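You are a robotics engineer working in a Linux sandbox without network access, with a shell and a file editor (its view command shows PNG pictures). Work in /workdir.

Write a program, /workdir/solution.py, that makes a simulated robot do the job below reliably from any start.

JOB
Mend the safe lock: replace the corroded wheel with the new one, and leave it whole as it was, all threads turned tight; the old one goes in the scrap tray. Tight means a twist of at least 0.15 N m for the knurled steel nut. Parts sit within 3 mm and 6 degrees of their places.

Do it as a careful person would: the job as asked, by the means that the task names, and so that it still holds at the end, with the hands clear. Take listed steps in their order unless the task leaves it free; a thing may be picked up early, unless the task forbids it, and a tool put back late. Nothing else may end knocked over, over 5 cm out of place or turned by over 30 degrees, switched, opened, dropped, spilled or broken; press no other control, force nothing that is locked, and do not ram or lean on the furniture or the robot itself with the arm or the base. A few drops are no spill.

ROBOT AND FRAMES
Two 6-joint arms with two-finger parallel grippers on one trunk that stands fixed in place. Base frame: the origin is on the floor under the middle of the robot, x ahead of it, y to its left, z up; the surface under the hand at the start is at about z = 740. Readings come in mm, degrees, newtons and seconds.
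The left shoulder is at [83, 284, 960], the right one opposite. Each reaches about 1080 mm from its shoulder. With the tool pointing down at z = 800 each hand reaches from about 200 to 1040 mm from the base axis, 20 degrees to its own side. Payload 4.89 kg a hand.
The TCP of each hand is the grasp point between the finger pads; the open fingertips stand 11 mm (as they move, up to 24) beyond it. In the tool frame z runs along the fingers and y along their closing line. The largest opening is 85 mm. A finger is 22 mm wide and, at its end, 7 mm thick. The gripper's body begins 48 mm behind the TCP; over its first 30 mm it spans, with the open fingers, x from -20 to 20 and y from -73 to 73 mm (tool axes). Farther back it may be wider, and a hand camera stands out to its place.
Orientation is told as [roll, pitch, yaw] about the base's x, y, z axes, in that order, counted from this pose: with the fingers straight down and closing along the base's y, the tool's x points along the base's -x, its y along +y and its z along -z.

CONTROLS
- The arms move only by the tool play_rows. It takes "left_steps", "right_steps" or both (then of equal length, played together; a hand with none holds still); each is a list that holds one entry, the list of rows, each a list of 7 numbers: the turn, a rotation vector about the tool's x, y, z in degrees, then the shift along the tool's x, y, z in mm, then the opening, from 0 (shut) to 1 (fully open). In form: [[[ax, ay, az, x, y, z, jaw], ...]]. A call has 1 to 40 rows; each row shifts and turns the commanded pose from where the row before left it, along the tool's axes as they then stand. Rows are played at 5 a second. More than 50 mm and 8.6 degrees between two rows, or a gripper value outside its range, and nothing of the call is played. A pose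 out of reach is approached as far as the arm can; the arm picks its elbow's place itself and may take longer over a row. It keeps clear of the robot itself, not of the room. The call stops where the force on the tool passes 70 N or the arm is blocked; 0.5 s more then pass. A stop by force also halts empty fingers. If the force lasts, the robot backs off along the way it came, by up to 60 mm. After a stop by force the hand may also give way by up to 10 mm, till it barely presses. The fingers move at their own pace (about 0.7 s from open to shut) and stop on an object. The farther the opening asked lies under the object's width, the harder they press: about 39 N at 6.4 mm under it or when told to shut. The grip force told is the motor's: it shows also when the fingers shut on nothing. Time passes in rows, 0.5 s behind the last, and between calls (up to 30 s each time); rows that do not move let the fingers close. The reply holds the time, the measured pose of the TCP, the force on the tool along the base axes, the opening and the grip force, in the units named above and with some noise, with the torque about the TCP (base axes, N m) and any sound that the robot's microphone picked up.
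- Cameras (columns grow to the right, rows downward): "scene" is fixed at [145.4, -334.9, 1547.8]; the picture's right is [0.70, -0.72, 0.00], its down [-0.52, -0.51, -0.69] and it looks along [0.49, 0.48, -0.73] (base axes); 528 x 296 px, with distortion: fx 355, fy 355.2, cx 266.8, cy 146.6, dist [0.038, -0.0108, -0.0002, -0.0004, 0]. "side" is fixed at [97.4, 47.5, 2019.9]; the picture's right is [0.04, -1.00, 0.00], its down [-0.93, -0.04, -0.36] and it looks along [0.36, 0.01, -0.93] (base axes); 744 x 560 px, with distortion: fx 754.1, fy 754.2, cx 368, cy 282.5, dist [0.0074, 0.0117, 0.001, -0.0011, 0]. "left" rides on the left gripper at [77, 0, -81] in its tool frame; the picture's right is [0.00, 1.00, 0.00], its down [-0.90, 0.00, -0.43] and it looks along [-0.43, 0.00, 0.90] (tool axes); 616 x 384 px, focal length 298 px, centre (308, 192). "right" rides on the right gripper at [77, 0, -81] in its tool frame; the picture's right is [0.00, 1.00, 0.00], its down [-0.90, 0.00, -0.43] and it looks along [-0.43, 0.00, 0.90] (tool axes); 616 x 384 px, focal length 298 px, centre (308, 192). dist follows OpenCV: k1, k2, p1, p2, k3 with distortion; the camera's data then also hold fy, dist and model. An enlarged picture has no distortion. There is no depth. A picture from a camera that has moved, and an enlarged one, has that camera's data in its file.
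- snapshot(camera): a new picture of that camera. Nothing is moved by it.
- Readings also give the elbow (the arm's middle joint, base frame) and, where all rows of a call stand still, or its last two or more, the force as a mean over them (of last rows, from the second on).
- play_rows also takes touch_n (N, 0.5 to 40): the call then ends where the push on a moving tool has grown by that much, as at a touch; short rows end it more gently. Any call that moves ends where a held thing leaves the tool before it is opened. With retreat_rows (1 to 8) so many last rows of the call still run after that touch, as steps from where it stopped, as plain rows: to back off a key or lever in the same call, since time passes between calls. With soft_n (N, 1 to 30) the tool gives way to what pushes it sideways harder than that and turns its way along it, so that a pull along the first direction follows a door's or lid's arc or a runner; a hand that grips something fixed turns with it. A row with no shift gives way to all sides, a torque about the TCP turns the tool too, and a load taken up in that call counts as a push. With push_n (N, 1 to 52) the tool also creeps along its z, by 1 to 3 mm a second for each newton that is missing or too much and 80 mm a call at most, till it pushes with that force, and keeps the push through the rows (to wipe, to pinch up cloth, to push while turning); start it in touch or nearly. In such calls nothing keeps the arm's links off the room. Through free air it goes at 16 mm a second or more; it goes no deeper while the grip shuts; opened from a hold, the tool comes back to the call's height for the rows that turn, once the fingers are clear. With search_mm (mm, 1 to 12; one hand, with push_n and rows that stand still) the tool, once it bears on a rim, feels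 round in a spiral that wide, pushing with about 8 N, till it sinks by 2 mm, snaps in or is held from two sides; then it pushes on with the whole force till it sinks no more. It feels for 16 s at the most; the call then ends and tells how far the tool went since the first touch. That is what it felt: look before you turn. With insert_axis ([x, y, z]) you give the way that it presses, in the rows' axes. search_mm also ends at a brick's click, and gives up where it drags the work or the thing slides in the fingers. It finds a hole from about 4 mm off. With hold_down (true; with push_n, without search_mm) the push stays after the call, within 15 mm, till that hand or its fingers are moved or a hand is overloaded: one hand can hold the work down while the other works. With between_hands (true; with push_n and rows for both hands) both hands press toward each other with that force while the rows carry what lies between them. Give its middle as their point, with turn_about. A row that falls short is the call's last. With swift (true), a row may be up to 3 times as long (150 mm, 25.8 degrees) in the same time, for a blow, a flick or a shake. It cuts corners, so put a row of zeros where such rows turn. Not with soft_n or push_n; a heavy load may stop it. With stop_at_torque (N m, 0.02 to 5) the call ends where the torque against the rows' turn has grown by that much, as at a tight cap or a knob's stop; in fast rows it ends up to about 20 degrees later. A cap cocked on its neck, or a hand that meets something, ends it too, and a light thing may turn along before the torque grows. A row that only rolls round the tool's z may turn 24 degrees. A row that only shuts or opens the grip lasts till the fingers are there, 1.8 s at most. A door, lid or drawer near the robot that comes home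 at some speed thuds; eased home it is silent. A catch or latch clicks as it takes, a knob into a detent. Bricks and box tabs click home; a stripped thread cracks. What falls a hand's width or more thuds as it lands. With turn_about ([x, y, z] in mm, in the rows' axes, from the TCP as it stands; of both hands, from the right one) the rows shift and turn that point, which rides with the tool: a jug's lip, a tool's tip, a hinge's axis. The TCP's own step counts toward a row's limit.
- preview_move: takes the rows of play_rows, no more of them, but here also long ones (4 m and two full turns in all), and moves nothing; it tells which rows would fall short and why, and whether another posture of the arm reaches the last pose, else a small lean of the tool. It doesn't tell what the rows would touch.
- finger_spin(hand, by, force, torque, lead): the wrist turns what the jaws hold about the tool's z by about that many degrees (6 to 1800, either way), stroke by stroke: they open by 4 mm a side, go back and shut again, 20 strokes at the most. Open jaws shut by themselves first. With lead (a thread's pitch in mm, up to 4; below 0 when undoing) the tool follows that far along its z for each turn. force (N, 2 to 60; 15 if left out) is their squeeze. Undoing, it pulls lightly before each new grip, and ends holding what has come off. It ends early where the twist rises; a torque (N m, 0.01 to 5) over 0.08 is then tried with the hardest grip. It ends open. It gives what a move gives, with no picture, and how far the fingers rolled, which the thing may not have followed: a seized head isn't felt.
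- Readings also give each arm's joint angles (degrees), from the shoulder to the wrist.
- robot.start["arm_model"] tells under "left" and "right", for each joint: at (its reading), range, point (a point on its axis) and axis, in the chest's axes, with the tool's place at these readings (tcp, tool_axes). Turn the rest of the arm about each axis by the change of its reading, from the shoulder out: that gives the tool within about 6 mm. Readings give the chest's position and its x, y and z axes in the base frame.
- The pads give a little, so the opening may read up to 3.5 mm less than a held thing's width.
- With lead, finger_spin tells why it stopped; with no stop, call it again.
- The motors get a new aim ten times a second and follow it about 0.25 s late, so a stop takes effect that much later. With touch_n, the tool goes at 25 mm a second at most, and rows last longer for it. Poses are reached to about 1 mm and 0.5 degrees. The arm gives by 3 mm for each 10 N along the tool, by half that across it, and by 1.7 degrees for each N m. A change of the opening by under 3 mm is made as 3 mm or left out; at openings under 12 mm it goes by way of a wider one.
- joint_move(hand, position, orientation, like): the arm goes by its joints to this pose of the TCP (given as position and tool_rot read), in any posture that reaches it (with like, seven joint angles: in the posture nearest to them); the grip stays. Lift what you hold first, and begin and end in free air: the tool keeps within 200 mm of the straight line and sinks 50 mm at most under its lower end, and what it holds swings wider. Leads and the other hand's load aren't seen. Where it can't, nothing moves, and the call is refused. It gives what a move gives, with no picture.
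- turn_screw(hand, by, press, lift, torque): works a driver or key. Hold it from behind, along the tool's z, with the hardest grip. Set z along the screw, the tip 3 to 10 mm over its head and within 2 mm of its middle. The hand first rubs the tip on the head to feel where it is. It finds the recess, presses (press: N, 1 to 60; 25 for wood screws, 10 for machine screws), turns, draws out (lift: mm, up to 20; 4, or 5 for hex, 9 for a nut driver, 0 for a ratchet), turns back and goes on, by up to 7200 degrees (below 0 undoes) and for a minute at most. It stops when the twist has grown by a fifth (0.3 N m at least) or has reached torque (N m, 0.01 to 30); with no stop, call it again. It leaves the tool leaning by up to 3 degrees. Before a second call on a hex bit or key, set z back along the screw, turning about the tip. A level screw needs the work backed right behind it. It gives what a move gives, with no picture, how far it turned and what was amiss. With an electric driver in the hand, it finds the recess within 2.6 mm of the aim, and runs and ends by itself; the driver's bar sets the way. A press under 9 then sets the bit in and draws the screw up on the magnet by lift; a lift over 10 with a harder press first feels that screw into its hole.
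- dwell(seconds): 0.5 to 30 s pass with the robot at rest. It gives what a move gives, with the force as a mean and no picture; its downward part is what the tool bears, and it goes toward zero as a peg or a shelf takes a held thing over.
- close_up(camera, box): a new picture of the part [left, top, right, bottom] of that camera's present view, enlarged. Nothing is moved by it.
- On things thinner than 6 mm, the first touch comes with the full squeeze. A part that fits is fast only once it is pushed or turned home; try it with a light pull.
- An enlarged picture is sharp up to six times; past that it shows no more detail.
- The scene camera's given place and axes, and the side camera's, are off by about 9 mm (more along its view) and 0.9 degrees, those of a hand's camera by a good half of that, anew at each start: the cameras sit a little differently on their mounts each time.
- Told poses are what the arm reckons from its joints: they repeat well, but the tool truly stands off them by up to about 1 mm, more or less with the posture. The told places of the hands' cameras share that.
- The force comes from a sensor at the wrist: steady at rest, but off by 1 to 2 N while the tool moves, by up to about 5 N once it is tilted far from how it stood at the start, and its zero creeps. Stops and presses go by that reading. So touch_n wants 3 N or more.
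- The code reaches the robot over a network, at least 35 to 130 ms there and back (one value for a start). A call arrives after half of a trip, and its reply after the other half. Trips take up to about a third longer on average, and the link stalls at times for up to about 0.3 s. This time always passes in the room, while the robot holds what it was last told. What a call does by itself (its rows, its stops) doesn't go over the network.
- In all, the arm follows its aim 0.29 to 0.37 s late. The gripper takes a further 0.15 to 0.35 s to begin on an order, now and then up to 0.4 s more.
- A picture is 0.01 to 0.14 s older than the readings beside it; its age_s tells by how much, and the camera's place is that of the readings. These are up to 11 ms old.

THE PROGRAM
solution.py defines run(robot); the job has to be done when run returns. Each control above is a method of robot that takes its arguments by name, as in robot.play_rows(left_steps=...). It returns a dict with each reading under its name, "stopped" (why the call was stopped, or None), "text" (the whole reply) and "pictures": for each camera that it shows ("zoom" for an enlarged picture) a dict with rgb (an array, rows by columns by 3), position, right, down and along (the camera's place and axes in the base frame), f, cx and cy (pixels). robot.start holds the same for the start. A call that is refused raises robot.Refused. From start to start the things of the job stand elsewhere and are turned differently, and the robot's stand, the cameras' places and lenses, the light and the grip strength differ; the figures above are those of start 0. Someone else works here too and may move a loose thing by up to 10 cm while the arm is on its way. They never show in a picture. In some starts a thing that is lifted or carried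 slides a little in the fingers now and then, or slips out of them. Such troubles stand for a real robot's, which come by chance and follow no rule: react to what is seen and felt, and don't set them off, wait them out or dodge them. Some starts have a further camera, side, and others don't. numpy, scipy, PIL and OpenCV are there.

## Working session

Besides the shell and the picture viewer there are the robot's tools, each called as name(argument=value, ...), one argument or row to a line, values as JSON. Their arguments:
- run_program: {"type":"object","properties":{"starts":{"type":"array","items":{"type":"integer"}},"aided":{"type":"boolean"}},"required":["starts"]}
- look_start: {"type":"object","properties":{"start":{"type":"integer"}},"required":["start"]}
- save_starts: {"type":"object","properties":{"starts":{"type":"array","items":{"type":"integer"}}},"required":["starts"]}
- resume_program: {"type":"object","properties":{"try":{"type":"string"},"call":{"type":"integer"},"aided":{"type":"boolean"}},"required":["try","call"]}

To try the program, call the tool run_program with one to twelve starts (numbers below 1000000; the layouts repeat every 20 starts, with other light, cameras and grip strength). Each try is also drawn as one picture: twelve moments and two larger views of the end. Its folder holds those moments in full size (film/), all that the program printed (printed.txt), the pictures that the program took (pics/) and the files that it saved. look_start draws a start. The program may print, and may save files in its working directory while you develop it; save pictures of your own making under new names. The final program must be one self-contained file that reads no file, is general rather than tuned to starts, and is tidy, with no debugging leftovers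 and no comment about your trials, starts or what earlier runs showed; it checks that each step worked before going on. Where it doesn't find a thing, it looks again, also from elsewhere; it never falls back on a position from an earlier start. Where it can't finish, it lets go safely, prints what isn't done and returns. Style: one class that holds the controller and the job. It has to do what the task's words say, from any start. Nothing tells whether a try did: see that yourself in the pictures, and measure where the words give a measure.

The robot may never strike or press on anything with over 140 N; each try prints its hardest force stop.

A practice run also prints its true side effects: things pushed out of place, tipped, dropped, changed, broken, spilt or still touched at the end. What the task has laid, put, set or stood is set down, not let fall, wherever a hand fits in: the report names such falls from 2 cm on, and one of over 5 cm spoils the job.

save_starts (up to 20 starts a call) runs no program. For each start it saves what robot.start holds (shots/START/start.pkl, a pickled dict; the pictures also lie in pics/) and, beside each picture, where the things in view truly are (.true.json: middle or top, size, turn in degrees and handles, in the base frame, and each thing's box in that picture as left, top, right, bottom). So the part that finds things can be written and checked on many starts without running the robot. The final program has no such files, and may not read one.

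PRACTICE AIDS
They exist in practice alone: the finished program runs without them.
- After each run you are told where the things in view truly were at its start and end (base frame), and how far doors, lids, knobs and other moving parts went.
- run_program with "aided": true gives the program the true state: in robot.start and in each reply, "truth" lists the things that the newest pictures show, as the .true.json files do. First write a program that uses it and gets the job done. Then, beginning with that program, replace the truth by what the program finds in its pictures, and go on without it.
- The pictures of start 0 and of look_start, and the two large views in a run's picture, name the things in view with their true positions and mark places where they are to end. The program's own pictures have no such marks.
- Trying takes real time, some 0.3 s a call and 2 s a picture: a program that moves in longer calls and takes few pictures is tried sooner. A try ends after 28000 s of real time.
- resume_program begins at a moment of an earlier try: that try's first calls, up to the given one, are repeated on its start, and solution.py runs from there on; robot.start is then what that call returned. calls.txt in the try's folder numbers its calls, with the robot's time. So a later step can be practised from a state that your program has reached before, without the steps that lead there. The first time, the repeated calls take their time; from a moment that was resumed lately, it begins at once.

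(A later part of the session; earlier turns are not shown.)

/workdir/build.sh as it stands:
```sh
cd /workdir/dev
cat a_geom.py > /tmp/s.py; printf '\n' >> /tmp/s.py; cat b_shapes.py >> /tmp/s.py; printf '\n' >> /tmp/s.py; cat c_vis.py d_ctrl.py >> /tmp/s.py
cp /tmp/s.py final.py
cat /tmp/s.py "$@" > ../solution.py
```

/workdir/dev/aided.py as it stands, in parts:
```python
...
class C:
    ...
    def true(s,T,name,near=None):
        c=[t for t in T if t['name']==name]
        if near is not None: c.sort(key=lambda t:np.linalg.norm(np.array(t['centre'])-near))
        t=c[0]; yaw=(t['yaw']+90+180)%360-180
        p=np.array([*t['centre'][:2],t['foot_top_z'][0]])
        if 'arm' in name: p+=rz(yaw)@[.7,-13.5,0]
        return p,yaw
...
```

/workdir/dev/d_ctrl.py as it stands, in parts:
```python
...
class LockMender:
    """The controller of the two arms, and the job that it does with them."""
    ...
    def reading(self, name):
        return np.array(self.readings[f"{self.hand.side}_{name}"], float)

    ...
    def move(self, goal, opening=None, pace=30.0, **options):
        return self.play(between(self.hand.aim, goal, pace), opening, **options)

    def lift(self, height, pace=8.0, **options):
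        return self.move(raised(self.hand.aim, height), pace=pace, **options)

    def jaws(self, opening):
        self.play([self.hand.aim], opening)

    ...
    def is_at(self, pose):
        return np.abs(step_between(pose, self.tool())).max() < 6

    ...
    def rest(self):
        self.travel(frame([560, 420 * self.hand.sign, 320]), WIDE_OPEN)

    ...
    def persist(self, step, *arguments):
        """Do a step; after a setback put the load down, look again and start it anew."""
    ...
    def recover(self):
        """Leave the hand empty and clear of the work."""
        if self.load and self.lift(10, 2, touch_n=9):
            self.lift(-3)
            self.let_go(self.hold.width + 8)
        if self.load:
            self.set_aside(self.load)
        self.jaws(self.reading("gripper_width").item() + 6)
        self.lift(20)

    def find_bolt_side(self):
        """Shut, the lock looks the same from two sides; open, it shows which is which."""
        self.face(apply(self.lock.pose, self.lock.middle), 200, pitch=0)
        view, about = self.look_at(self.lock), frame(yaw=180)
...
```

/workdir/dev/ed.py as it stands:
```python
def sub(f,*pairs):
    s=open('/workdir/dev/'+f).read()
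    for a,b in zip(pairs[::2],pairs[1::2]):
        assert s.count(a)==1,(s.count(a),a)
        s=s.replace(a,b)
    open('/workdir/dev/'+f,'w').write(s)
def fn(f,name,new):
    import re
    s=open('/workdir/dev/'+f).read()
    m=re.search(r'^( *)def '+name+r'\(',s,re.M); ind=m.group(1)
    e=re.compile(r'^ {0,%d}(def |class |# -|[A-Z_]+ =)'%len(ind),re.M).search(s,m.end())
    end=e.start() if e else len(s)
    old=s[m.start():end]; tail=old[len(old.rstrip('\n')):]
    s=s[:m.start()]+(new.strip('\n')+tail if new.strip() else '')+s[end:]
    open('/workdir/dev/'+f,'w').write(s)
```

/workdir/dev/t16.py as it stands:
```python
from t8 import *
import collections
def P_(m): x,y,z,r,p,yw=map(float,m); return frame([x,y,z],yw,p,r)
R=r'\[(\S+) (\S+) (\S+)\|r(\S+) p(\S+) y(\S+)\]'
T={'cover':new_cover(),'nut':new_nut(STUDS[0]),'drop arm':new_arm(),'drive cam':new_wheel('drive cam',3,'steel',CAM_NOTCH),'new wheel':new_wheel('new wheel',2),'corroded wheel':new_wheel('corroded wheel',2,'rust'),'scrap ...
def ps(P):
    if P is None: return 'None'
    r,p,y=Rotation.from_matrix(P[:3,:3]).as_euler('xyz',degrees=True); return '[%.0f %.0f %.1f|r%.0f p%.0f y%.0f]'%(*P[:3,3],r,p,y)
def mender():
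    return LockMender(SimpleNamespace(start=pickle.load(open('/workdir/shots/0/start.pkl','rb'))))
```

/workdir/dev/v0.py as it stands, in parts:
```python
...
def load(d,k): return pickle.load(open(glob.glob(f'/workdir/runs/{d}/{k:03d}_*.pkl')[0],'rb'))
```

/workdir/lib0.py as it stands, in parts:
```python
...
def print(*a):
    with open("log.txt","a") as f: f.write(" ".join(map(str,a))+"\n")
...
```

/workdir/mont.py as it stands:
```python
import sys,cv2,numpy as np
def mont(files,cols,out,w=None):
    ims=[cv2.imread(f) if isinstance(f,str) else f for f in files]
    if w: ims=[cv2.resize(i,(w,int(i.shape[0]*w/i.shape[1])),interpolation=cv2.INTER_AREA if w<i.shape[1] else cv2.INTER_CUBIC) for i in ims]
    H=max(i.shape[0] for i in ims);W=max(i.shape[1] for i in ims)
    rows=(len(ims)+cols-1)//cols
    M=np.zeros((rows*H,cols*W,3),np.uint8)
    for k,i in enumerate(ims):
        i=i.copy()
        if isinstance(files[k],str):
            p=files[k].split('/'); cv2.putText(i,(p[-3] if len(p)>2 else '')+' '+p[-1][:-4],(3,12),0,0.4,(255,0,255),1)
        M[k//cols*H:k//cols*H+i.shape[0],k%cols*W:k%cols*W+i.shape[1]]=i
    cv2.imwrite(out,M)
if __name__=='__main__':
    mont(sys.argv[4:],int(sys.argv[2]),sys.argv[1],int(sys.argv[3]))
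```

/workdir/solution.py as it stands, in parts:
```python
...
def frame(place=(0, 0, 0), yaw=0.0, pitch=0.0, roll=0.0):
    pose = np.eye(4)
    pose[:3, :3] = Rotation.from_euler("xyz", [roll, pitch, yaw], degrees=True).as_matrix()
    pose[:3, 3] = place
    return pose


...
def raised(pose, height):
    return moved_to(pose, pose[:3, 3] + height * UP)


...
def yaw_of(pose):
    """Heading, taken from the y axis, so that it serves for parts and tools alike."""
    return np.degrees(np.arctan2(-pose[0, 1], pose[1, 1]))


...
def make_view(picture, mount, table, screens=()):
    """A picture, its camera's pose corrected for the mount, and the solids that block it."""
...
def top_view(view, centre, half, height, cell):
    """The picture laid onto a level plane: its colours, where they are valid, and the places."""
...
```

resume_program(
  try="028_start1",
  call=275,
)

```text
start 1: the program ran to its end; ended at 525 s after 2 calls; force stops 0; side effects: none; picture: runs/029_start1/film.png
truly, at the start (base frame, mm): wheel middle [573.0, 139.0, 761.0], turned -102.0 degrees; safe lock cover middle [735.0, -80.0, 784.0], turned -90.0 degrees; knurled steel nut middle [762.0, -38.0, 809.0], turned -90.0 degrees; knurled steel nut middle [708.0, -122.0, 809.0], turned -90.0 degrees; scrap top [734.0, -285.0, 744.0], turned -58.0 degrees; scrap tray middle [734.0, -285.0, 752.0], turned -58.0 degrees; safe lock parts board middle [652.0, 199.0, 748.0], turned -102.0 degrees; safe lock plate middle [735.0, -80.0, 775.0], turned -90.0 degrees
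truly, at the end (base frame, mm): wheel middle [573.0, 139.0, 761.0], turned -102.0 degrees; safe lock cover middle [735.0, -80.0, 784.0], turned -90.0 degrees; knurled steel nut middle [622.0, -158.0, 746.0], turned -156.0 degrees; knurled steel nut middle [615.0, -80.0, 746.0], turned -165.0 degrees; scrap top [734.0, -285.0, 744.0], turned -58.0 degrees; safe lock plate middle [735.0, -80.0, 775.0], turned -90.0 degrees; scrap tray middle [734.0, -285.0, 752.0], turned -58.0 degrees; safe lock leaflet middle [972.0, -133.0, 873.0], turned -91.0 degrees; safe lock parts board middle [652.0, 199.0, 748.0], turned -102.0 degrees
{'left_position': [617.3, -169.0, 791.0], 'left_tool_rot': [-0.2, 41.5, -116.5], 'left_contact_force': [-1.1, 0.1, -0.4], 'left_ft_torque': [-0.02, -0.22, -0.09], 'left_gripper_width': 31.7, 'left_grip_force': 0.0, 'left_joint angles': [47.6, 69.2, 0.0, 36.8, 88.1, 128.1, -62.6], 'left_elbow': [321.9, 122.1, 1111.2]}
[[-170.0, 170.0], [-95.0, 112.0], [0.0, 0.0], [2.0, 164.0], [-66.0, 273.0], [-170.0, 170.0], [-175.0, 175.0]]
left hand would fall short: row 3, 4 (row 3: the arm would meet the other arm; short by 25.0 mm and 0.0 degrees; no clear posture reaches the last pose from here; it does with the tool turned by [6.0, -12.0, -7.0] degrees about the base axes)
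None time_s: 525.4
left_position: [617.9, -168.2, 840.1]
left_tool_rot: [0.0, 41.4, -116.2]
left_contact_force: [-1.6, -0.1, -0.4]
left_ft_torque: [0.0, -0.27, -0.11]
left_gripper_width: 84.7
left_grip_force: 0.0
left_joint angles: [47.6, 66.4, 0.0, 35.0, 83.5, 128.0, -62.4]
left_elbow: [317.9, 128.1, 1130.2]
left hand out of reach, approached as far as the arm can: row 3 (row 3: the arm would meet the other arm; short by 25.0 mm and 0.0 degrees)
right_position: [560.4, -420.4, 1059.3]
right_tool_rot: [-0.2, 0.1, 0.0]
right_contact_force: [-0.2, -0.6, 0.7]
right_ft_torque: [0.07, -0.05, -0.02]
right_gripper_width: 85.2
right_grip_force: 0.1
right_joint angles: [-15.5, -0.1, 0.0, 102.4, 102.2, 90.2, -15.5]
right_elbow: [61.0, -413.0, 1384.9]
left joints allow a turn about the tool's z of: [110.0, -230.0]
chest position: [0.0, 0.2, 960.0]
chest axes: [[1.0, 0.0, 0.0], [0.0, 1.0, 0.0], [0.0, 0.0, 1.0]]
```

```bash
cd /workdir && sh build.sh && ls shots | head -30 | tr '\n' ' ' && python - <<'E'
import glob,cv2
from mont import mont
fs=sorted(glob.glob('shots/*/pics/*side.png'))[:6]+sorted(glob.glob('shots/*/pics/*scene.png'))[:6]
print(fs)
mont([cv2.resize(cv2.imread(f),(520,340)) for f in fs],4,'pics/m.png',460)
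E
ls runs/028_start5/film
```

```text
0 1 10 11 12 13 14 15 16 17 18 19 2 3 4 5 6 7 8 9 ['shots/0/pics/000_side.png', 'shots/1/pics/000_side.png', 'shots/10/pics/000_side.png', 'shots/11/pics/000_side.png', 'shots/12/pics/000_side.png', 'shots/13/pics/000_side.png', 'shots/0/pics/000_scene.png', 'shots/1/pics/000_scene.png', 'shots/10/pics/000_scene.png', 'shots/11/pics/000_scene.png', 'shots/12/pics/000_scene.png', 'shots/13/pics/000_scene.png']
00_0s.png
01_55s.png
02_113s.png
03_188s.png
04_290s.png
05_462s.png
06_651s.png
07_852s.png
08_1051s.png
09_1296s.png
10_1596s.png
11_1876s.png
```

View /workdir/pics/m.png

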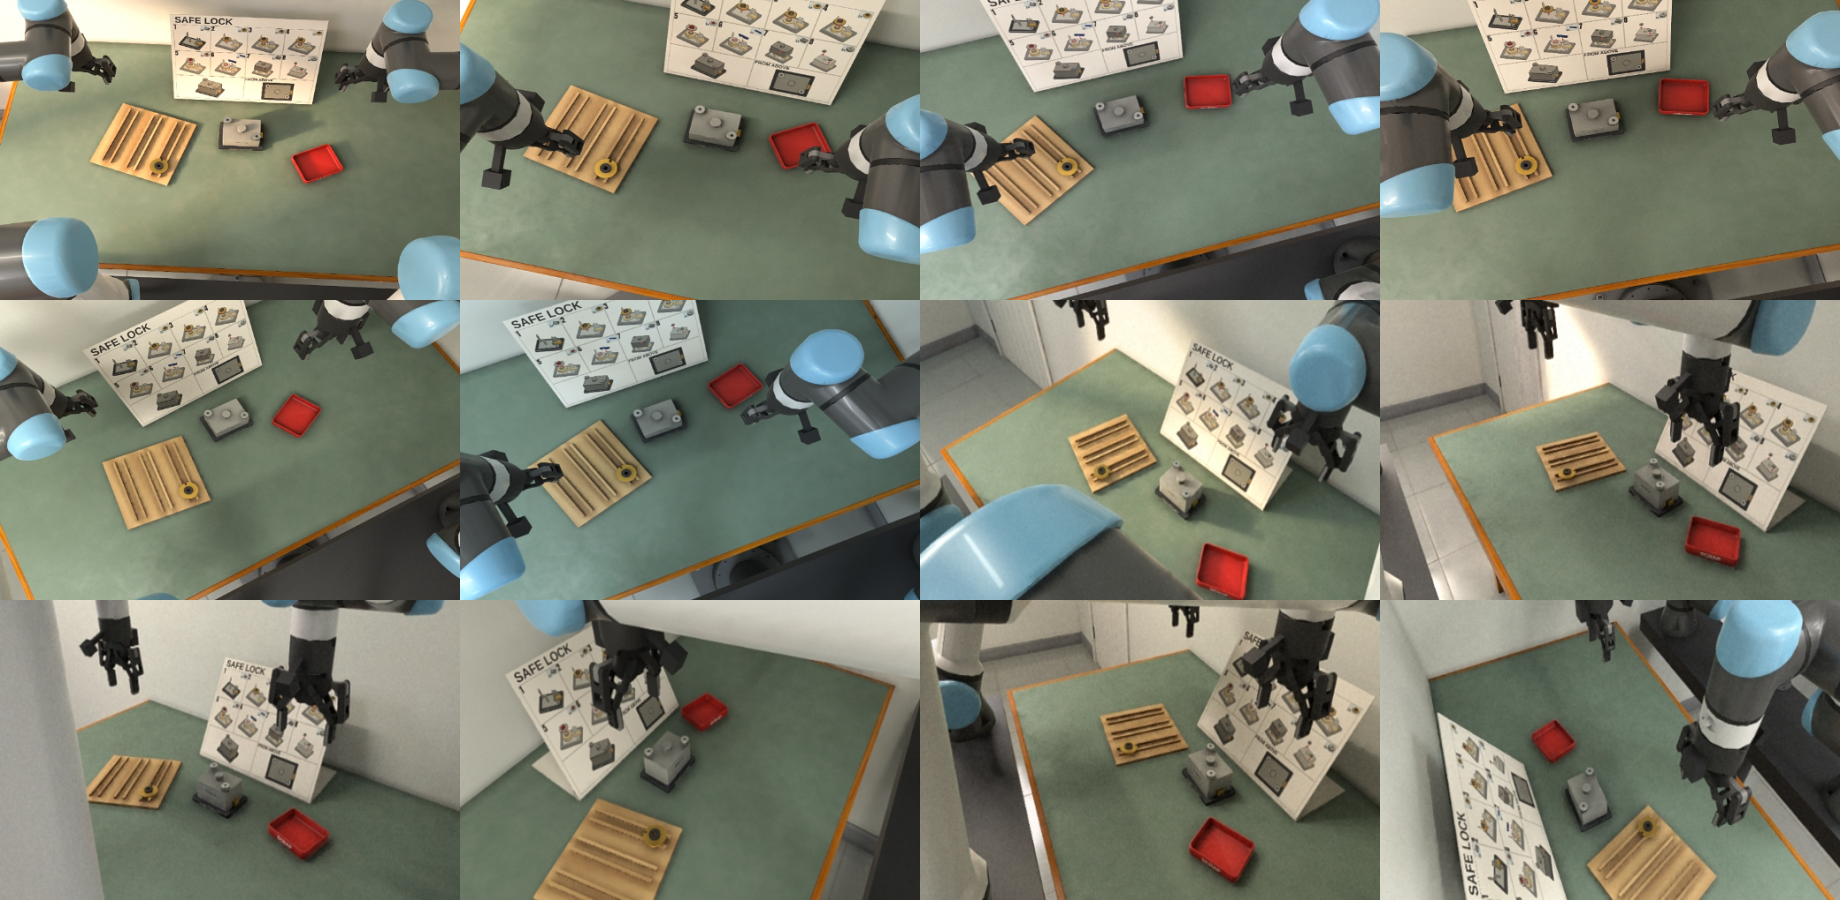

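View /workdir/runs/028_start1/film.png

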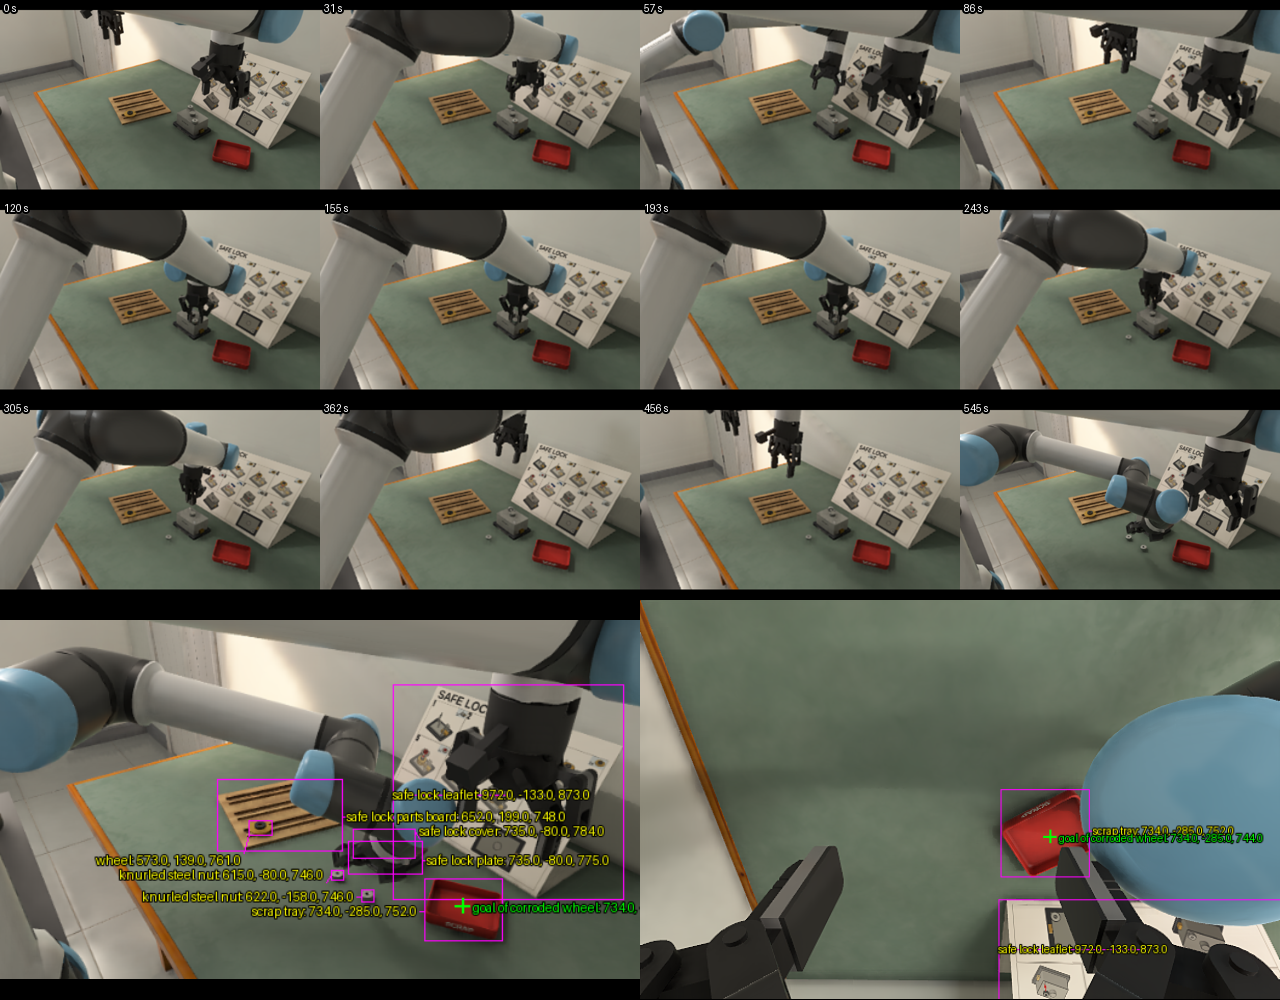

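```bash
cd /workdir/dev && python - <<'E'
from ed import *
sub('d_ctrl.py','frame([560, 420 * self.hand.sign, 320])','frame([520, 600 * self.hand.sign, 320])',
'''        self.jaws(self.reading("gripper_width").item() + 6)
        self.lift(20)
''','''        self.jaws(self.reading("gripper_width").item() + 6)
        above = raised(self.hand.aim, 20)
        self.move(above, pace=8)
        if not self.is_at(above):  # a leaning wrist may lack the room that an upright one has
            self.move(frame(self.hand.aim[:3, 3], yaw_of(above)), touch_n=8)
''')
E
cd .. && sh build.sh && cat >> solution.py <<'E'

def run(robot):
    st=dict(robot.start); st['pictures']={s:robot.snapshot(camera=s)['pictures'][s] for s in ('left','right')}
    class R:
        start=st
        def __getattr__(s,n): return getattr(robot,n)
    m=LockMender(R())
    m.persist(m.rest); print(m.reading('position'),m.reading('joint angles'),m.reading('elbow'))
    m.hand=m.hands[1]; m.persist(m.rest); print(m.reading('position'),m.reading('joint angles'),m.reading('elbow'))
E
```

```text
(no output)
```

resume_program(
  try="028_start1",
  call=275,
)

```text
start 1: the program ran to its end; ended at 537 s after 8 calls; force stops 0; side effects: none; picture: runs/030_start1/film.png
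truly, at the start (base frame, mm): wheel middle [573.0, 139.0, 761.0], turned -102.0 degrees; safe lock cover middle [735.0, -80.0, 784.0], turned -90.0 degrees; knurled steel nut middle [762.0, -38.0, 809.0], turned -90.0 degrees; knurled steel nut middle [708.0, -122.0, 809.0], turned -90.0 degrees; scrap top [734.0, -285.0, 744.0], turned -58.0 degrees; scrap tray middle [734.0, -285.0, 752.0], turned -58.0 degrees; safe lock parts board middle [652.0, 199.0, 748.0], turned -102.0 degrees; safe lock plate middle [735.0, -80.0, 775.0], turned -90.0 degrees
truly, at the end (base frame, mm): wheel middle [573.0, 139.0, 761.0], turned -102.0 degrees; safe lock cover middle [735.0, -80.0, 784.0], turned -90.0 degrees; knurled steel nut middle [622.0, -158.0, 746.0], turned -156.0 degrees; knurled steel nut middle [615.0, -80.0, 746.0], turned -165.0 degrees; scrap top [734.0, -285.0, 744.0], turned -58.0 degrees
Starting the step anew: the left hand did not get to where it was sent.
[ 519.1  600.6 1059.3] [-37.3  -1.2   0.  103.5 102.4  89.9 -37.3] [  56.9  409.  1385.1]
[ 519.8 -600.8 1060.5] [-37.2  -1.    0.  103.1 102.1  90.  -37.2] [  58.  -409.9 1385.2]
```

```bash
cd /workdir && find runs -name "*.pkl" -delete; sh build.sh && cp solution.py dev/cand_031.py && python - <<'E'
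import ast,re,collections
s=open('solution.py').read()
print('lines',s.count('\n'),'long',[i+1 for i,l in enumerate(s.split('\n')) if len(l)>100],'trail',[i+1 for i,l in enumerate(s.split('\n')) if l!=l.rstrip()])
t=ast.parse(s); words=collections.Counter(re.findall(r'\w+',s))
for n in ast.walk(t):
    if isinstance(n,ast.FunctionDef):
        if words[n.name]<2 and n.name!='__init__': print('unused def',n.name)
        st={x.id for x in ast.walk(n) if isinstance(x,ast.Name) and isinstance(x.ctx,ast.Store)}|{a.arg for a in n.args.args}
        ld={x.id for x in ast.walk(n) if isinstance(x,ast.Name) and isinstance(x.ctx,ast.Load)}
        if st-ld-{'_','self'}: print('unused in',n.name,st-ld-{'_','self'})
for n in t.body:
    if isinstance(n,ast.Assign) and words[n.targets[0].id]<2: print('unused const',n.targets[0].id)
print([l.strip() for l in s.split('\n') if '#' in l and '# ---' not in l])
print('3 blank' ,[s[:m.start()].count('\n') for m in re.finditer(r'\n\n\n\n|\n\n\n    ',s)], 'open(' in s)
E
python -c "import solution"; du -sh runs
```

```text
lines 1532 long [] trail []
["# Each has its origin in its underside. The lock's bolt points along -y.", 'if thing.period == 180:  # a box always rests on one of its edges', 'TABLE = 740.0  # nominal; each hand feels for the true height, and z is counted from there', 'if part is self.cover:  # it looks the same both ways round, but clears the bolt in one only', 'if not self.is_at(above):  # a leaning wrist may lack the room that an upright one has']
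3 blank [177] False
1.6G	runs
```

run_program(
  starts=[32,33,34,35,36,37,38,39,40,41],
)

```text
start 32: the program ran to its end; ended at 1017 s after 503 calls; force stops 0; side effects: none; picture: runs/031_start32/film.png
truly, at the start (base frame, mm): wheel middle [480.0, 174.0, 761.0], turned -97.0 degrees; safe lock cover middle [635.0, -30.0, 784.0], turned -90.0 degrees; knurled steel nut middle [662.0, 12.0, 809.0], turned -90.0 degrees; knurled steel nut middle [608.0, -72.0, 809.0], turned -90.0 degrees; scrap top [549.0, -215.0, 744.0], turned -63.0 degrees; scrap tray middle [549.0, -215.0, 752.0], turned -63.0 degrees; safe lock parts board middle [554.0, 241.0, 748.0], turned -97.0 degrees; safe lock plate middle [635.0, -30.0, 775.0], turned -90.0 degrees; safe lock leaflet middle [846.0, -11.0, 873.0], turned -86.0 degrees
truly, at the end (base frame, mm): wheel middle [635.0, -17.0, 777.0], turned -90.0 degrees; safe lock cover middle [635.0, -30.0, 784.0], turned -90.0 degrees; knurled steel nut middle [662.0, 12.0, 809.0], turned -3.0 degrees; knurled steel nut middle [608.0, -72.0, 809.0], turned 61.0 degrees; corroded wheel middle [549.0, -215.0, 748.0], turned -90.0 degrees; scrap top [549.0, -215.0, 744.0], turned -63.0 degrees
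The lock is mended and shut, and the corroded wheel lies in the scrap tray.

start 33: the program ran to its end; ended at 443 s after 182 calls; force stops 0; side effects: none; picture: runs/031_start33/film.png
truly, at the start (base frame, mm): wheel middle [566.0, 210.0, 761.0], turned -74.0 degrees; safe lock cover middle [685.0, 70.0, 784.0], turned -90.0 degrees; knurled steel nut middle [712.0, 112.0, 809.0], turned -90.0 degrees; knurled steel nut middle [658.0, 28.0, 809.0], turned -90.0 degrees; scrap top [708.0, -164.0, 744.0], turned -76.0 degrees; safe lock parts board middle [609.0, 300.0, 748.0], turned -74.0 degrees; scrap tray middle [708.0, -164.0, 752.0], turned -76.0 degrees; safe lock plate middle [685.0, 70.0, 775.0], turned -90.0 degrees; safe lock leaflet middle [918.0, 76.0, 873.0], turned -91.0 degrees
truly, at the end (base frame, mm): wheel middle [566.0, 210.0, 761.0], turned -74.0 degrees; safe lock cover middle [685.0, 70.0, 784.0], turned -90.0 degrees; knurled steel nut middle [712.0, 112.0, 809.0], turned -90.0 degrees; knurled steel nut middle [658.0, 28.0, 809.0], turned -90.0 degrees; scrap top [708.0, -164.0, 744.0], turned -76.0 degrees; safe lock parts board middle [609.0, 300.0, 748.0], turned -74.0 degrees
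Starting the step anew: the right hand did not get to where it was sent.
Starting the step anew: the right hand did not get to where it was sent.
Starting the step anew: the right hand did not get to where it was sent.
Starting the step anew: the right hand did not get to where it was sent.
Starting the step anew: the right hand did not get to where it was sent.
Starting the step anew: the right hand did not get to where it was sent.
Starting the step anew: the right hand did not get to where it was sent.
The job is not done: the right hand did not get to where it was sent. Not in the lock: new wheel.
The hand stays where it is: the right hand did not get to where it was sent.

start 34: the program ran to its end; ended at 472 s after 182 calls; force stops 0; side effects: none; picture: runs/031_start34/film.png
truly, at the start (base frame, mm): wheel middle [600.0, 194.0, 761.0], turned -95.0 degrees; safe lock cover middle [735.0, 20.0, 784.0], turned -90.0 degrees; knurled steel nut middle [762.0, 62.0, 809.0], turned -90.0 degrees; knurled steel nut middle [708.0, -22.0, 809.0], turned -90.0 degrees; scrap top [702.0, -207.0, 744.0], turned -120.0 degrees; scrap tray middle [702.0, -207.0, 752.0], turned -120.0 degrees; safe lock plate middle [735.0, 20.0, 775.0], turned -90.0 degrees; safe lock parts board middle [671.0, 264.0, 748.0], turned -95.0 degrees; safe lock leaflet middle [976.0, -8.0, 873.0], turned -90.0 degrees
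truly, at the end (base frame, mm): wheel middle [600.0, 194.0, 761.0], turned -95.0 degrees; safe lock cover middle [735.0, 20.0, 784.0], turned -90.0 degrees; knurled steel nut middle [762.0, 62.0, 809.0], turned -90.0 degrees; knurled steel nut middle [708.0, -22.0, 809.0], turned -90.0 degrees; scrap top [702.0, -207.0, 744.0], turned -120.0 degrees
Starting the step anew: the right hand did not get to where it was sent.
Starting the step anew: the right hand did not get to where it was sent.
Starting the step anew: the right hand did not get to where it was sent.
Starting the step anew: the right hand did not get to where it was sent.
Starting the step anew: the right hand did not get to where it was sent.
Starting the step anew: the right hand did not get to where it was sent.
Starting the step anew: the right hand did not get to where it was sent.
The job is not done: the right hand did not get to where it was sent. Not in the lock: new wheel.
The hand stays where it is: the right hand did not get to where it was sent.

start 35: the program ran to its end; ended at 438 s after 182 calls; force stops 0; side effects: pressed on wallx- with the arm or base; picture: runs/031_start35/film.png
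truly, at the start (base frame, mm): wheel middle [591.0, 202.0, 761.0], turned -91.0 degrees; safe lock cover middle [685.0, 70.0, 784.0], turned -90.0 degrees; knurled steel nut middle [712.0, 112.0, 809.0], turned -90.0 degrees; knurled steel nut middle [658.0, 28.0, 809.0], turned -90.0 degrees; scrap top [678.0, -152.0, 744.0], turned -97.0 degrees; scrap tray middle [678.0, -152.0, 752.0], turned -97.0 degrees; safe lock parts board middle [657.0, 277.0, 748.0], turned -91.0 degrees; safe lock plate middle [685.0, 70.0, 775.0], turned -90.0 degrees
truly, at the end (base frame, mm): wheel middle [591.0, 202.0, 761.0], turned -91.0 degrees; safe lock cover middle [685.0, 70.0, 784.0], turned -90.0 degrees; knurled steel nut middle [712.0, 112.0, 809.0], turned -90.0 degrees; knurled steel nut middle [658.0, 28.0, 809.0], turned -90.0 degrees; scrap top [678.0, -152.0, 744.0], turned -97.0 degrees
Starting the step anew: the right hand did not get to where it was sent.
Starting the step anew: the right hand did not get to where it was sent.
Starting the step anew: the right hand did not get to where it was sent.
Starting the step anew: the right hand did not get to where it was sent.
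Starting the step anew: the right hand did not get to where it was sent.
Starting the step anew: the right hand did not get to where it was sent.
Starting the step anew: the right hand did not get to where it was sent.
The job is not done: the right hand did not get to where it was sent. Not in the lock: new wheel.
The hand stays where it is: the right hand did not get to where it was sent.

start 36: the program ran to its end; ended at 1058 s after 532 calls; force stops 0; side effects: none; picture: runs/031_start36/film.png
truly, at the start (base frame, mm): wheel middle [523.0, 173.0, 761.0], turned -85.0 degrees; safe lock cover middle [635.0, -30.0, 784.0], turned -90.0 degrees; knurled steel nut middle [662.0, 12.0, 809.0], turned -90.0 degrees; knurled steel nut middle [608.0, -72.0, 809.0], turned -90.0 degrees; scrap top [665.0, -286.0, 744.0], turned -118.0 degrees; scrap tray middle [665.0, -286.0, 752.0], turned -118.0 degrees; safe lock parts board middle [582.0, 253.0, 748.0], turned -85.0 degrees; safe lock plate middle [635.0, -30.0, 775.0], turned -90.0 degrees
truly, at the end (base frame, mm): wheel middle [635.0, -16.0, 777.0], turned -91.0 degrees; safe lock cover middle [635.0, -31.0, 784.0], turned -91.0 degrees; knurled steel nut middle [662.0, 11.0, 809.0], turned -68.0 degrees; knurled steel nut middle [607.0, -72.0, 809.0], turned 67.0 degrees; corroded wheel middle [665.0, -287.0, 748.0], turned -90.0 degrees; scrap top [665.0, -286.0, 744.0], turned -118.0 degrees
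The lock is mended and shut, and the corroded wheel lies in the scrap tray.

start 37: the program ran to its end; ended at 516 s after 231 calls; force stops 0; side effects: none; picture: runs/031_start37/film.png
truly, at the start (base frame, mm): wheel middle [512.0, 362.0, 761.0], turned -122.0 degrees; safe lock cover middle [685.0, 120.0, 784.0], turned -90.0 degrees; knurled steel nut middle [712.0, 162.0, 809.0], turned -90.0 degrees; knurled steel nut middle [658.0, 78.0, 809.0], turned -90.0 degrees; scrap top [707.0, -86.0, 744.0], turned -81.0 degrees; scrap tray middle [707.0, -86.0, 752.0], turned -81.0 degrees; safe lock parts board middle [607.0, 392.0, 748.0], turned -122.0 degrees; safe lock plate middle [685.0, 120.0, 775.0], turned -90.0 degrees; safe lock leaflet middle [902.0, 86.0, 873.0], turned -94.0 degrees
truly, at the end (base frame, mm): wheel middle [512.0, 362.0, 761.0], turned -122.0 degrees; safe lock cover middle [685.0, 120.0, 784.0], turned -90.0 degrees; knurled steel nut middle [712.0, 162.0, 809.0], turned -90.0 degrees; knurled steel nut middle [658.0, 78.0, 809.0], turned -90.0 degrees; scrap top [707.0, -86.0, 744.0], turned -81.0 degrees; safe lock parts board middle [607.0, 392.0, 748.0], turned -122.0 degrees
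Starting the step anew: the right hand did not get to where it was sent.
Starting the step anew: the right hand did not get to where it was sent.
Starting the step anew: the right hand did not get to where it was sent.
Starting the step anew: the right hand did not get to where it was sent.
Starting the step anew: the right hand did not get to where it was sent.
Starting the step anew: the right hand did not get to where it was sent.
Starting the step anew: the right hand did not get to where it was sent.
The job is not done: the right hand did not get to where it was sent. Not in the lock: new wheel.
The hand stays where it is: the right hand did not get to where it was sent.

start 38: the program ran to its end; ended at 1041 s after 503 calls; force stops 0; side effects: none; picture: runs/031_start38/film.png
truly, at the start (base frame, mm): wheel middle [541.0, 83.0, 761.0], turned -74.0 degrees; safe lock cover middle [635.0, -80.0, 784.0], turned -90.0 degrees; knurled steel nut middle [662.0, -38.0, 809.0], turned -90.0 degrees; knurled steel nut middle [608.0, -122.0, 809.0], turned -90.0 degrees; scrap top [550.0, -303.0, 744.0], turned -109.0 degrees; safe lock parts board middle [583.0, 173.0, 748.0], turned -74.0 degrees; scrap tray middle [550.0, -303.0, 752.0], turned -109.0 degrees; safe lock plate middle [635.0, -80.0, 775.0], turned -90.0 degrees
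truly, at the end (base frame, mm): wheel middle [635.0, -66.0, 777.0], turned -90.0 degrees; safe lock cover middle [635.0, -79.0, 784.0], turned -90.0 degrees; knurled steel nut middle [662.0, -38.0, 809.0], turned 10.0 degrees; knurled steel nut middle [608.0, -121.0, 809.0], turned 16.0 degrees; corroded wheel middle [551.0, -303.0, 748.0], turned -92.0 degrees; scrap top [550.0, -303.0, 744.0], turned -109.0 degrees; scrap tray middle [550.0, -303.0, 752.0], turned -109.0 degrees
The lock is mended and shut, and the corroded wheel lies in the scrap tray.

start 39: the program ran to its end; ended at 1028 s after 531 calls; force stops 0; side effects: none; picture: runs/031_start39/film.png
truly, at the start (base frame, mm): wheel middle [583.0, 131.0, 761.0], turned -66.0 degrees; safe lock cover middle [685.0, -30.0, 784.0], turned -90.0 degrees; knurled steel nut middle [712.0, 12.0, 809.0], turned -90.0 degrees; knurled steel nut middle [658.0, -72.0, 809.0], turned -90.0 degrees; scrap top [616.0, -251.0, 744.0], turned -98.0 degrees; safe lock parts board middle [613.0, 226.0, 748.0], turned -66.0 degrees; scrap tray middle [616.0, -251.0, 752.0], turned -98.0 degrees; safe lock plate middle [685.0, -30.0, 775.0], turned -90.0 degrees
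truly, at the end (base frame, mm): wheel middle [684.0, -16.0, 777.0], turned -90.0 degrees; safe lock cover middle [685.0, -30.0, 784.0], turned -89.0 degrees; knurled steel nut middle [711.0, 12.0, 809.0], turned -70.0 degrees; knurled steel nut middle [658.0, -73.0, 809.0], turned 51.0 degrees; corroded wheel middle [616.0, -251.0, 748.0], turned -90.0 degrees; scrap top [616.0, -251.0, 744.0], turned -98.0 degrees
Starting the step anew: the new wheel slipped out of the fingers.
The lock is mended and shut, and the corroded wheel lies in the scrap tray.

start 40: the program ran to its end; ended at 446 s after 182 calls; force stops 0; side effects: none; picture: runs/031_start40/film.png
truly, at the start (base frame, mm): wheel middle [512.0, 248.0, 761.0], turned -107.0 degrees; safe lock cover middle [635.0, 20.0, 784.0], turned -90.0 degrees; knurled steel nut middle [662.0, 62.0, 809.0], turned -90.0 degrees; knurled steel nut middle [608.0, -22.0, 809.0], turned -90.0 degrees; scrap top [546.0, -200.0, 744.0], turned -65.0 degrees; safe lock parts board middle [596.0, 301.0, 748.0], turned -107.0 degrees; scrap tray middle [546.0, -200.0, 752.0], turned -65.0 degrees; safe lock plate middle [635.0, 20.0, 775.0], turned -90.0 degrees; safe lock leaflet middle [865.0, 20.0, 873.0], turned -90.0 degrees
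truly, at the end (base frame, mm): wheel middle [512.0, 248.0, 761.0], turned -107.0 degrees; safe lock cover middle [635.0, 20.0, 784.0], turned -90.0 degrees; knurled steel nut middle [662.0, 62.0, 809.0], turned -90.0 degrees; knurled steel nut middle [608.0, -22.0, 809.0], turned -90.0 degrees; scrap top [546.0, -200.0, 744.0], turned -65.0 degrees; safe lock parts board middle [596.0, 301.0, 748.0], turned -107.0 degrees
Starting the step anew: the right hand did not get to where it was sent.
Starting the step anew: the right hand did not get to where it was sent.
Starting the step anew: the right hand did not get to where it was sent.
Starting the step anew: the right hand did not get to where it was sent.
Starting the step anew: the right hand did not get to where it was sent.
Starting the step anew: the right hand did not get to where it was sent.
Starting the step anew: the right hand did not get to where it was sent.
The job is not done: the right hand did not get to where it was sent. Not in the lock: new wheel.
The hand stays where it is: the right hand did not get to where it was sent.

start 41: the program ran to its end; ended at 1003 s after 492 calls; force stops 0; side effects: none; picture: runs/031_start41/film.png
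truly, at the start (base frame, mm): wheel middle [573.0, 140.0, 761.0], turned -102.0 degrees; safe lock cover middle [735.0, -80.0, 784.0], turned -90.0 degrees; knurled steel nut middle [762.0, -38.0, 809.0], turned -90.0 degrees; knurled steel nut middle [708.0, -122.0, 809.0], turned -90.0 degrees; scrap top [734.0, -284.0, 744.0], turned -58.0 degrees; safe lock parts board middle [652.0, 199.0, 748.0], turned -102.0 degrees; scrap tray middle [734.0, -284.0, 752.0], turned -58.0 degrees; safe lock plate middle [735.0, -80.0, 775.0], turned -90.0 degrees
truly, at the end (base frame, mm): wheel middle [735.0, -65.0, 777.0], turned -90.0 degrees; safe lock cover middle [736.0, -79.0, 784.0], turned -90.0 degrees; knurled steel nut middle [762.0, -37.0, 809.0], turned -136.0 degrees; knurled steel nut middle [708.0, -121.0, 809.0], turned 19.0 degrees; corroded wheel middle [734.0, -285.0, 748.0], turned -90.0 degrees; scrap top [734.0, -284.0, 744.0], turned -58.0 degrees
The lock is mended and shut, and the corroded wheel lies in the scrap tray.
```

```bash
cd /workdir && ls runs/031_start35/pics | head -20 | tr '\n' ' '; python - <<'E'
import glob,cv2,pickle,numpy as np
from mont import mont
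ims=[]
for s in (17,15,1):
    d=pickle.load(open(f'shots/{s}/start.pkl','rb'))
    for side in ('left','right'):
        im=np.ascontiguousarray(np.asarray(d['pictures'][side]['rgb'])[:,:,::-1]); cv2.putText(im,f"{s} {side} {d[side+'_position']}",(4,22),0,.7,(0,0,255),2); ims.append(im)
mont(ims,2,'pics/m.png',560)
for s in range(20):
    d=pickle.load(open(f'shots/{s}/start.pkl','rb')); print(s,d['left_position'],d['right_position'],d['right_elbow'])
E
```

```text
000_left.json 000_left.png 000_right.json 000_right.png 000_scene.json 000_scene.png 000_side.json 000_side.png 004_right.json 004_right.png 005_zoom.json 005_zoom.png 008_zoom.json 008_zoom.png 010_zoom.json 010_zoom.png 013_zoom.json 013_zoom.png 015_zoom.json 015_zoom.png 0 [634.4, 380.9, 1090.1] [646.9, -245.5, 1079.8] [168.0, -405.8, 1371.0]
1 [535.0, 167.9, 1088.0] [601.2, -299.1, 1032.1] [122.0, -414.0, 1381.1]
2 [699.8, 349.4, 1054.0] [536.0, -163.2, 1084.6] [92.8, -405.1, 1383.1]
3 [651.8, 285.4, 1100.0] [521.3, -205.9, 1091.0] [61.0, -413.1, 1385.1]
4 [516.1, 219.0, 1083.6] [540.5, -147.7, 1024.3] [117.1, -396.9, 1380.9]
5 [630.2, 441.6, 1072.3] [574.2, -186.4, 1070.6] [119.9, -402.0, 1380.0]
6 [643.7, 236.9, 1020.8] [619.1, -256.3, 1032.7] [148.1, -408.0, 1376.2]
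7 [621.6, 433.6, 1069.7] [521.7, -205.5, 1013.1] [79.9, -410.0, 1383.9]
8 [715.5, 330.8, 1004.6] [534.2, -315.5, 1000.7] [62.1, -413.1, 1385.2]
9 [686.7, 315.4, 1065.5] [520.8, -206.7, 1096.7] [60.1, -413.0, 1385.2]
10 [532.2, 261.2, 1016.9] [545.1, -260.5, 1041.1] [74.2, -411.9, 1385.1]
11 [590.9, 259.6, 1079.1] [569.1, -197.1, 1014.8] [125.9, -401.9, 1379.9]
12 [725.3, 304.3, 996.0] [602.5, -245.5, 1067.6] [128.1, -408.0, 1378.9]
13 [563.4, 338.7, 1077.1] [543.5, -137.4, 1033.8] [121.0, -394.9, 1380.0]
14 [692.0, 326.3, 1034.8] [588.9, -215.3, 1012.1] [138.2, -402.9, 1378.0]
15 [615.5, 259.5, 1061.9] [548.1, -115.8, 1071.9] [127.0, -390.2, 1379.0]
16 [538.1, 155.4, 1053.1] [524.3, -197.6, 1098.4] [66.0, -412.1, 1384.9]
17 [556.2, 361.6, 1018.5] [552.1, -99.7, 1020.3] [147.1, -380.9, 1373.9]
18 [544.5, 134.3, 1075.3] [621.3, -290.4, 1020.4] [145.0, -413.9, 1376.1]
19 [595.6, 283.4, 1077.3] [612.5, -279.2, 1089.8] [124.9, -412.1, 1380.0]
```

View /workdir/runs/031_start35/film.png

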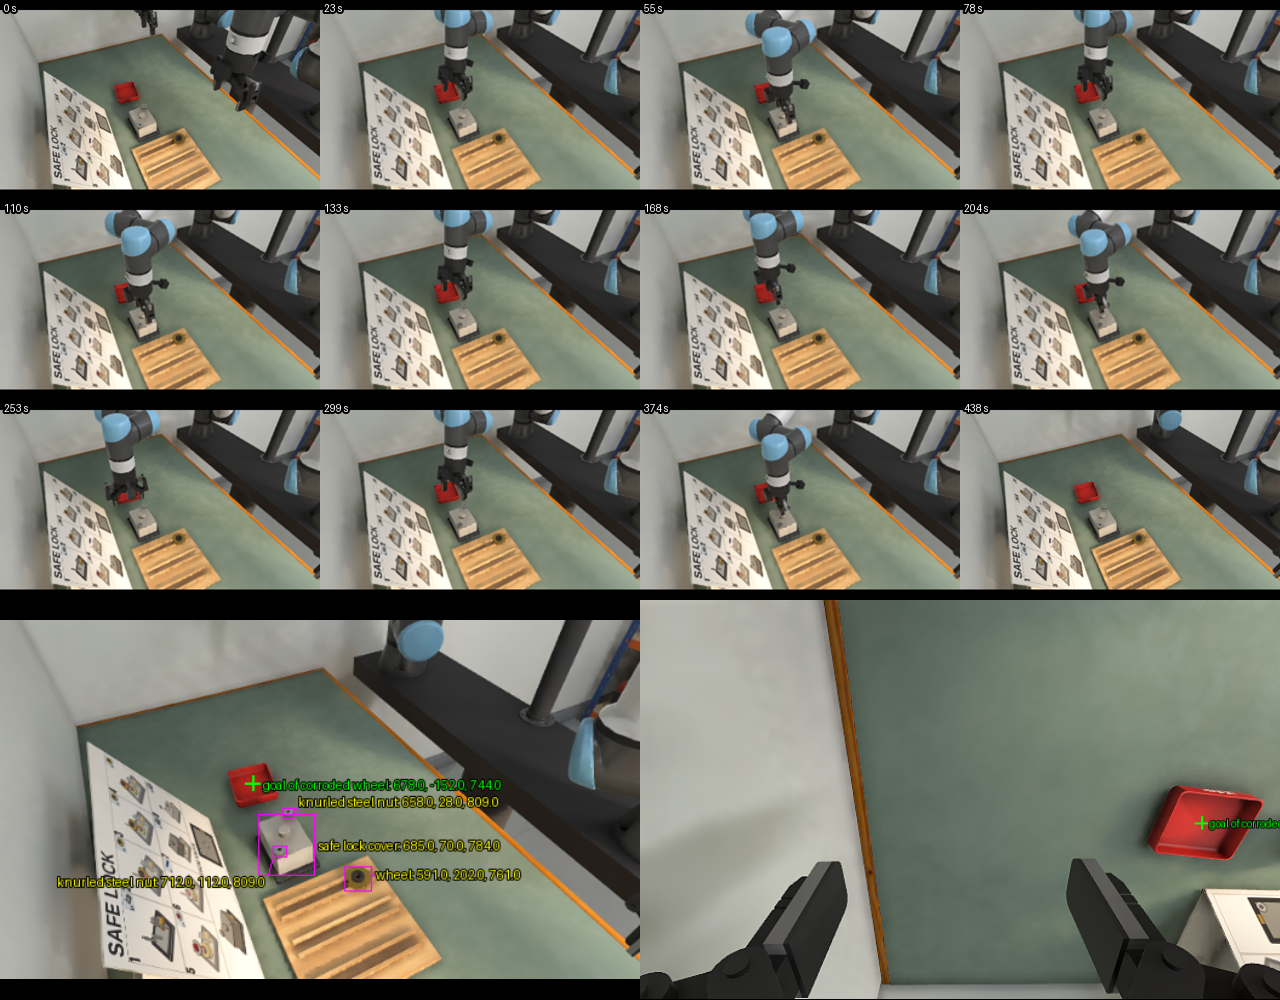

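```bash
cd /workdir/dev && cat > t21.py <<'E'
from t16 import *
import json
ims=[]
for s in range(20):
    d=pickle.load(open(f'/workdir/shots/{s}/start.pkl','rb'))
    tr={}
    for f in glob.glob(f'/workdir/shots/{s}/pics/*.true.json'):
        j=json.load(open(f)); j=j if isinstance(j,list) else j.get('things',j)
        for x in j:
            if 'centre' in x: tr[x['name']]=np.array(x['centre'])
    L=tr['safe lock cover']; out=[]
    for side,sg in (('right',-1),('left',1)):
        v=make_view(d['pictures'][side],np.eye(4),740)
        c,valid,pl=top_view(v,L*[1,1,0]+[-150,sg*500,0],500,0,3.0)
        r,g,b=c.transpose(2,0,1); o=valid&(r>1.3*g)&(g>1.3*b)&(sg*(pl[...,1]-L[1])>450)&(pl[...,0]>L[0]-300)
        out.append('%s %s'%(side,np.round(np.median(pl[o][:,1])-L[1]) if o.sum()>20 else None))
    print(s,L[:2],*out,'tray',tr['scrap tray'][:2]-L[:2],'wheel',tr['wheel'][:2]-L[:2],'shoulder',np.round(d['arm_model']['right']['point'][0]))
print(d['arm_model']['right'])
E
python t21.py; cd ..; cat > /tmp/probe.py <<'E'
def run(robot):
    s=robot.start
    print({k:s[k] for k in s if k.startswith('right_')}, s['stopped'], s['text'][-900:])
E
cp /tmp/probe.py solution.py; sed -n '18,26p' runs/031_start37/calls.txt;  sed -n '18,26p' runs/031_start35/calls.txt
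```

```text
0 [635.  20.] right -719.0 left 707.0 tray [ -89. -220.] wheel [-123.  228.] shoulder [  60. -420.    0.]
1 [735. -80.] right -689.0 left 692.0 tray [  -1. -205.] wheel [-162.  219.] shoulder [  60. -420.    0.]
2 [685.  70.] right -689.0 left 707.0 tray [ -10. -193.] wheel [-144.  166.] shoulder [  60. -420.    0.]
3 [735. -30.] right -710.0 left 695.0 tray [ -14. -160.] wheel [-148.  206.] shoulder [  60. -420.    0.]
4 [635.  20.] right -692.0 left 698.0 tray [   3. -216.] wheel [-142.  188.] shoulder [  60. -420.    0.]
5 [635.  70.] right -707.0 left 701.0 tray [ -87. -207.] wheel [-114.  167.] shoulder [  60. -420.    0.]
6 [735.  20.] right -701.0 left 722.0 tray [ -30. -257.] wheel [-142.  203.] shoulder [  60. -420.    0.]
7 [635.  70.] right -716.0 left 698.0 tray [ -43. -192.] wheel [-72. 134.] shoulder [  60. -420.    0.]
8 [735. -30.] right -707.0 left 689.0 tray [ -62. -212.] wheel [-143.  197.] shoulder [  60. -420.    0.]
9 [685. -30.] right -689.0 left 695.0 tray [ -20. -176.] wheel [-122.  175.] shoulder [  60. -420.    0.]
10 [635.  20.] right -707.0 left 704.0 tray [  10. -243.] wheel [-111.  174.] shoulder [  60. -420.    0.]
11 [685.  70.] right -710.0 left 704.0 tray [  26. -229.] wheel [-96. 180.] shoulder [  60. -420.    0.]
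12 [635. -30.] right -695.0 left 704.0 tray [ -86. -185.] wheel [-155.  204.] shoulder [  60. -420.    0.]
13 [685.  70.] right -710.0 left 725.0 tray [  23. -234.] wheel [-119.  140.] shoulder [  60. -420.    0.]
14 [735.  20.] right -698.0 left 695.0 tray [ -33. -227.] wheel [-135.  174.] shoulder [  60. -420.    0.]
15 [685.  70.] right -710.0 left 716.0 tray [  -7. -222.] wheel [-94. 132.] shoulder [  60. -420.    0.]
16 [635. -30.] right -686.0 left 701.0 tray [  30. -256.] wheel [-112.  203.] shoulder [  60. -420.    0.]
17 [685. 120.] right -698.0 left 707.0 tray [  22. -206.] wheel [-173.  242.] shoulder [  60. -420.    0.]
18 [635. -80.] right -698.0 left 728.0 tray [ -85. -223.] wheel [-94. 163.] shoulder [  60. -420.    0.]
19 [685. -30.] right -719.0 left 695.0 tray [ -69. -222.] wheel [-102.  161.] shoulder [  60. -420.    0.]
{'at': [0.7, 8.84, 0.0, 88.24, 97.07, 90.0, 0.7], 'range': [[-170.0, 170.0], [-95.0, 112.0], [0.0, 0.0], [2.0, 164.0], [-66.0, 273.0], [-170.0, 170.0], [-175.0, 175.0]], 'point': [[60.0, -420.0, 0.0], [58.3, -282.0, 0.0], [58.3, -282.0, 0.0], [125.2, -412.2, 420.0], [514.2, -407.5, 371.7], [512.6, -280.5, 371.7], [612.6, -279.3, 271.7]], 'axis': [[0.0, 0.0, 1.0], [-0.0121, 0.9999, 0.0], [0.0, 0.0, 0.0], [-0.0121, 0.9999, 0.0], [0.0121, -0.9999, 0.0], [-0.9999, -0.0121, 0.0001], [-0.0001, 0.0, -1.0]], 'slides': [False, False, False, False, False, False, False], 'tcp': [612.6, -279.3, 129.6], 'tool_axes': [[-1.0, 0.0001, 0.0001], [0.0001, 1.0, 0.0], [-0.0001, 0.0, -1.0]]}
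18 36.9 s play_rows
19 37.0 s close_up
20 41.7 s play_rows
21 41.8 s close_up
22 48.2 s play_rows
23 49.4 s play_rows
24 52.6 s play_rows
25 58.7 s play_rows
26 59.6 s play_rows
18 47.6 s play_rows
19 48.5 s play_rows
20 49.7 s play_rows
21 55.2 s play_rows
22 55.2 s close_up
23 57.1 s play_rows
24 57.1 s close_up
25 61.2 s play_rows
26 61.3 s snapshot
```

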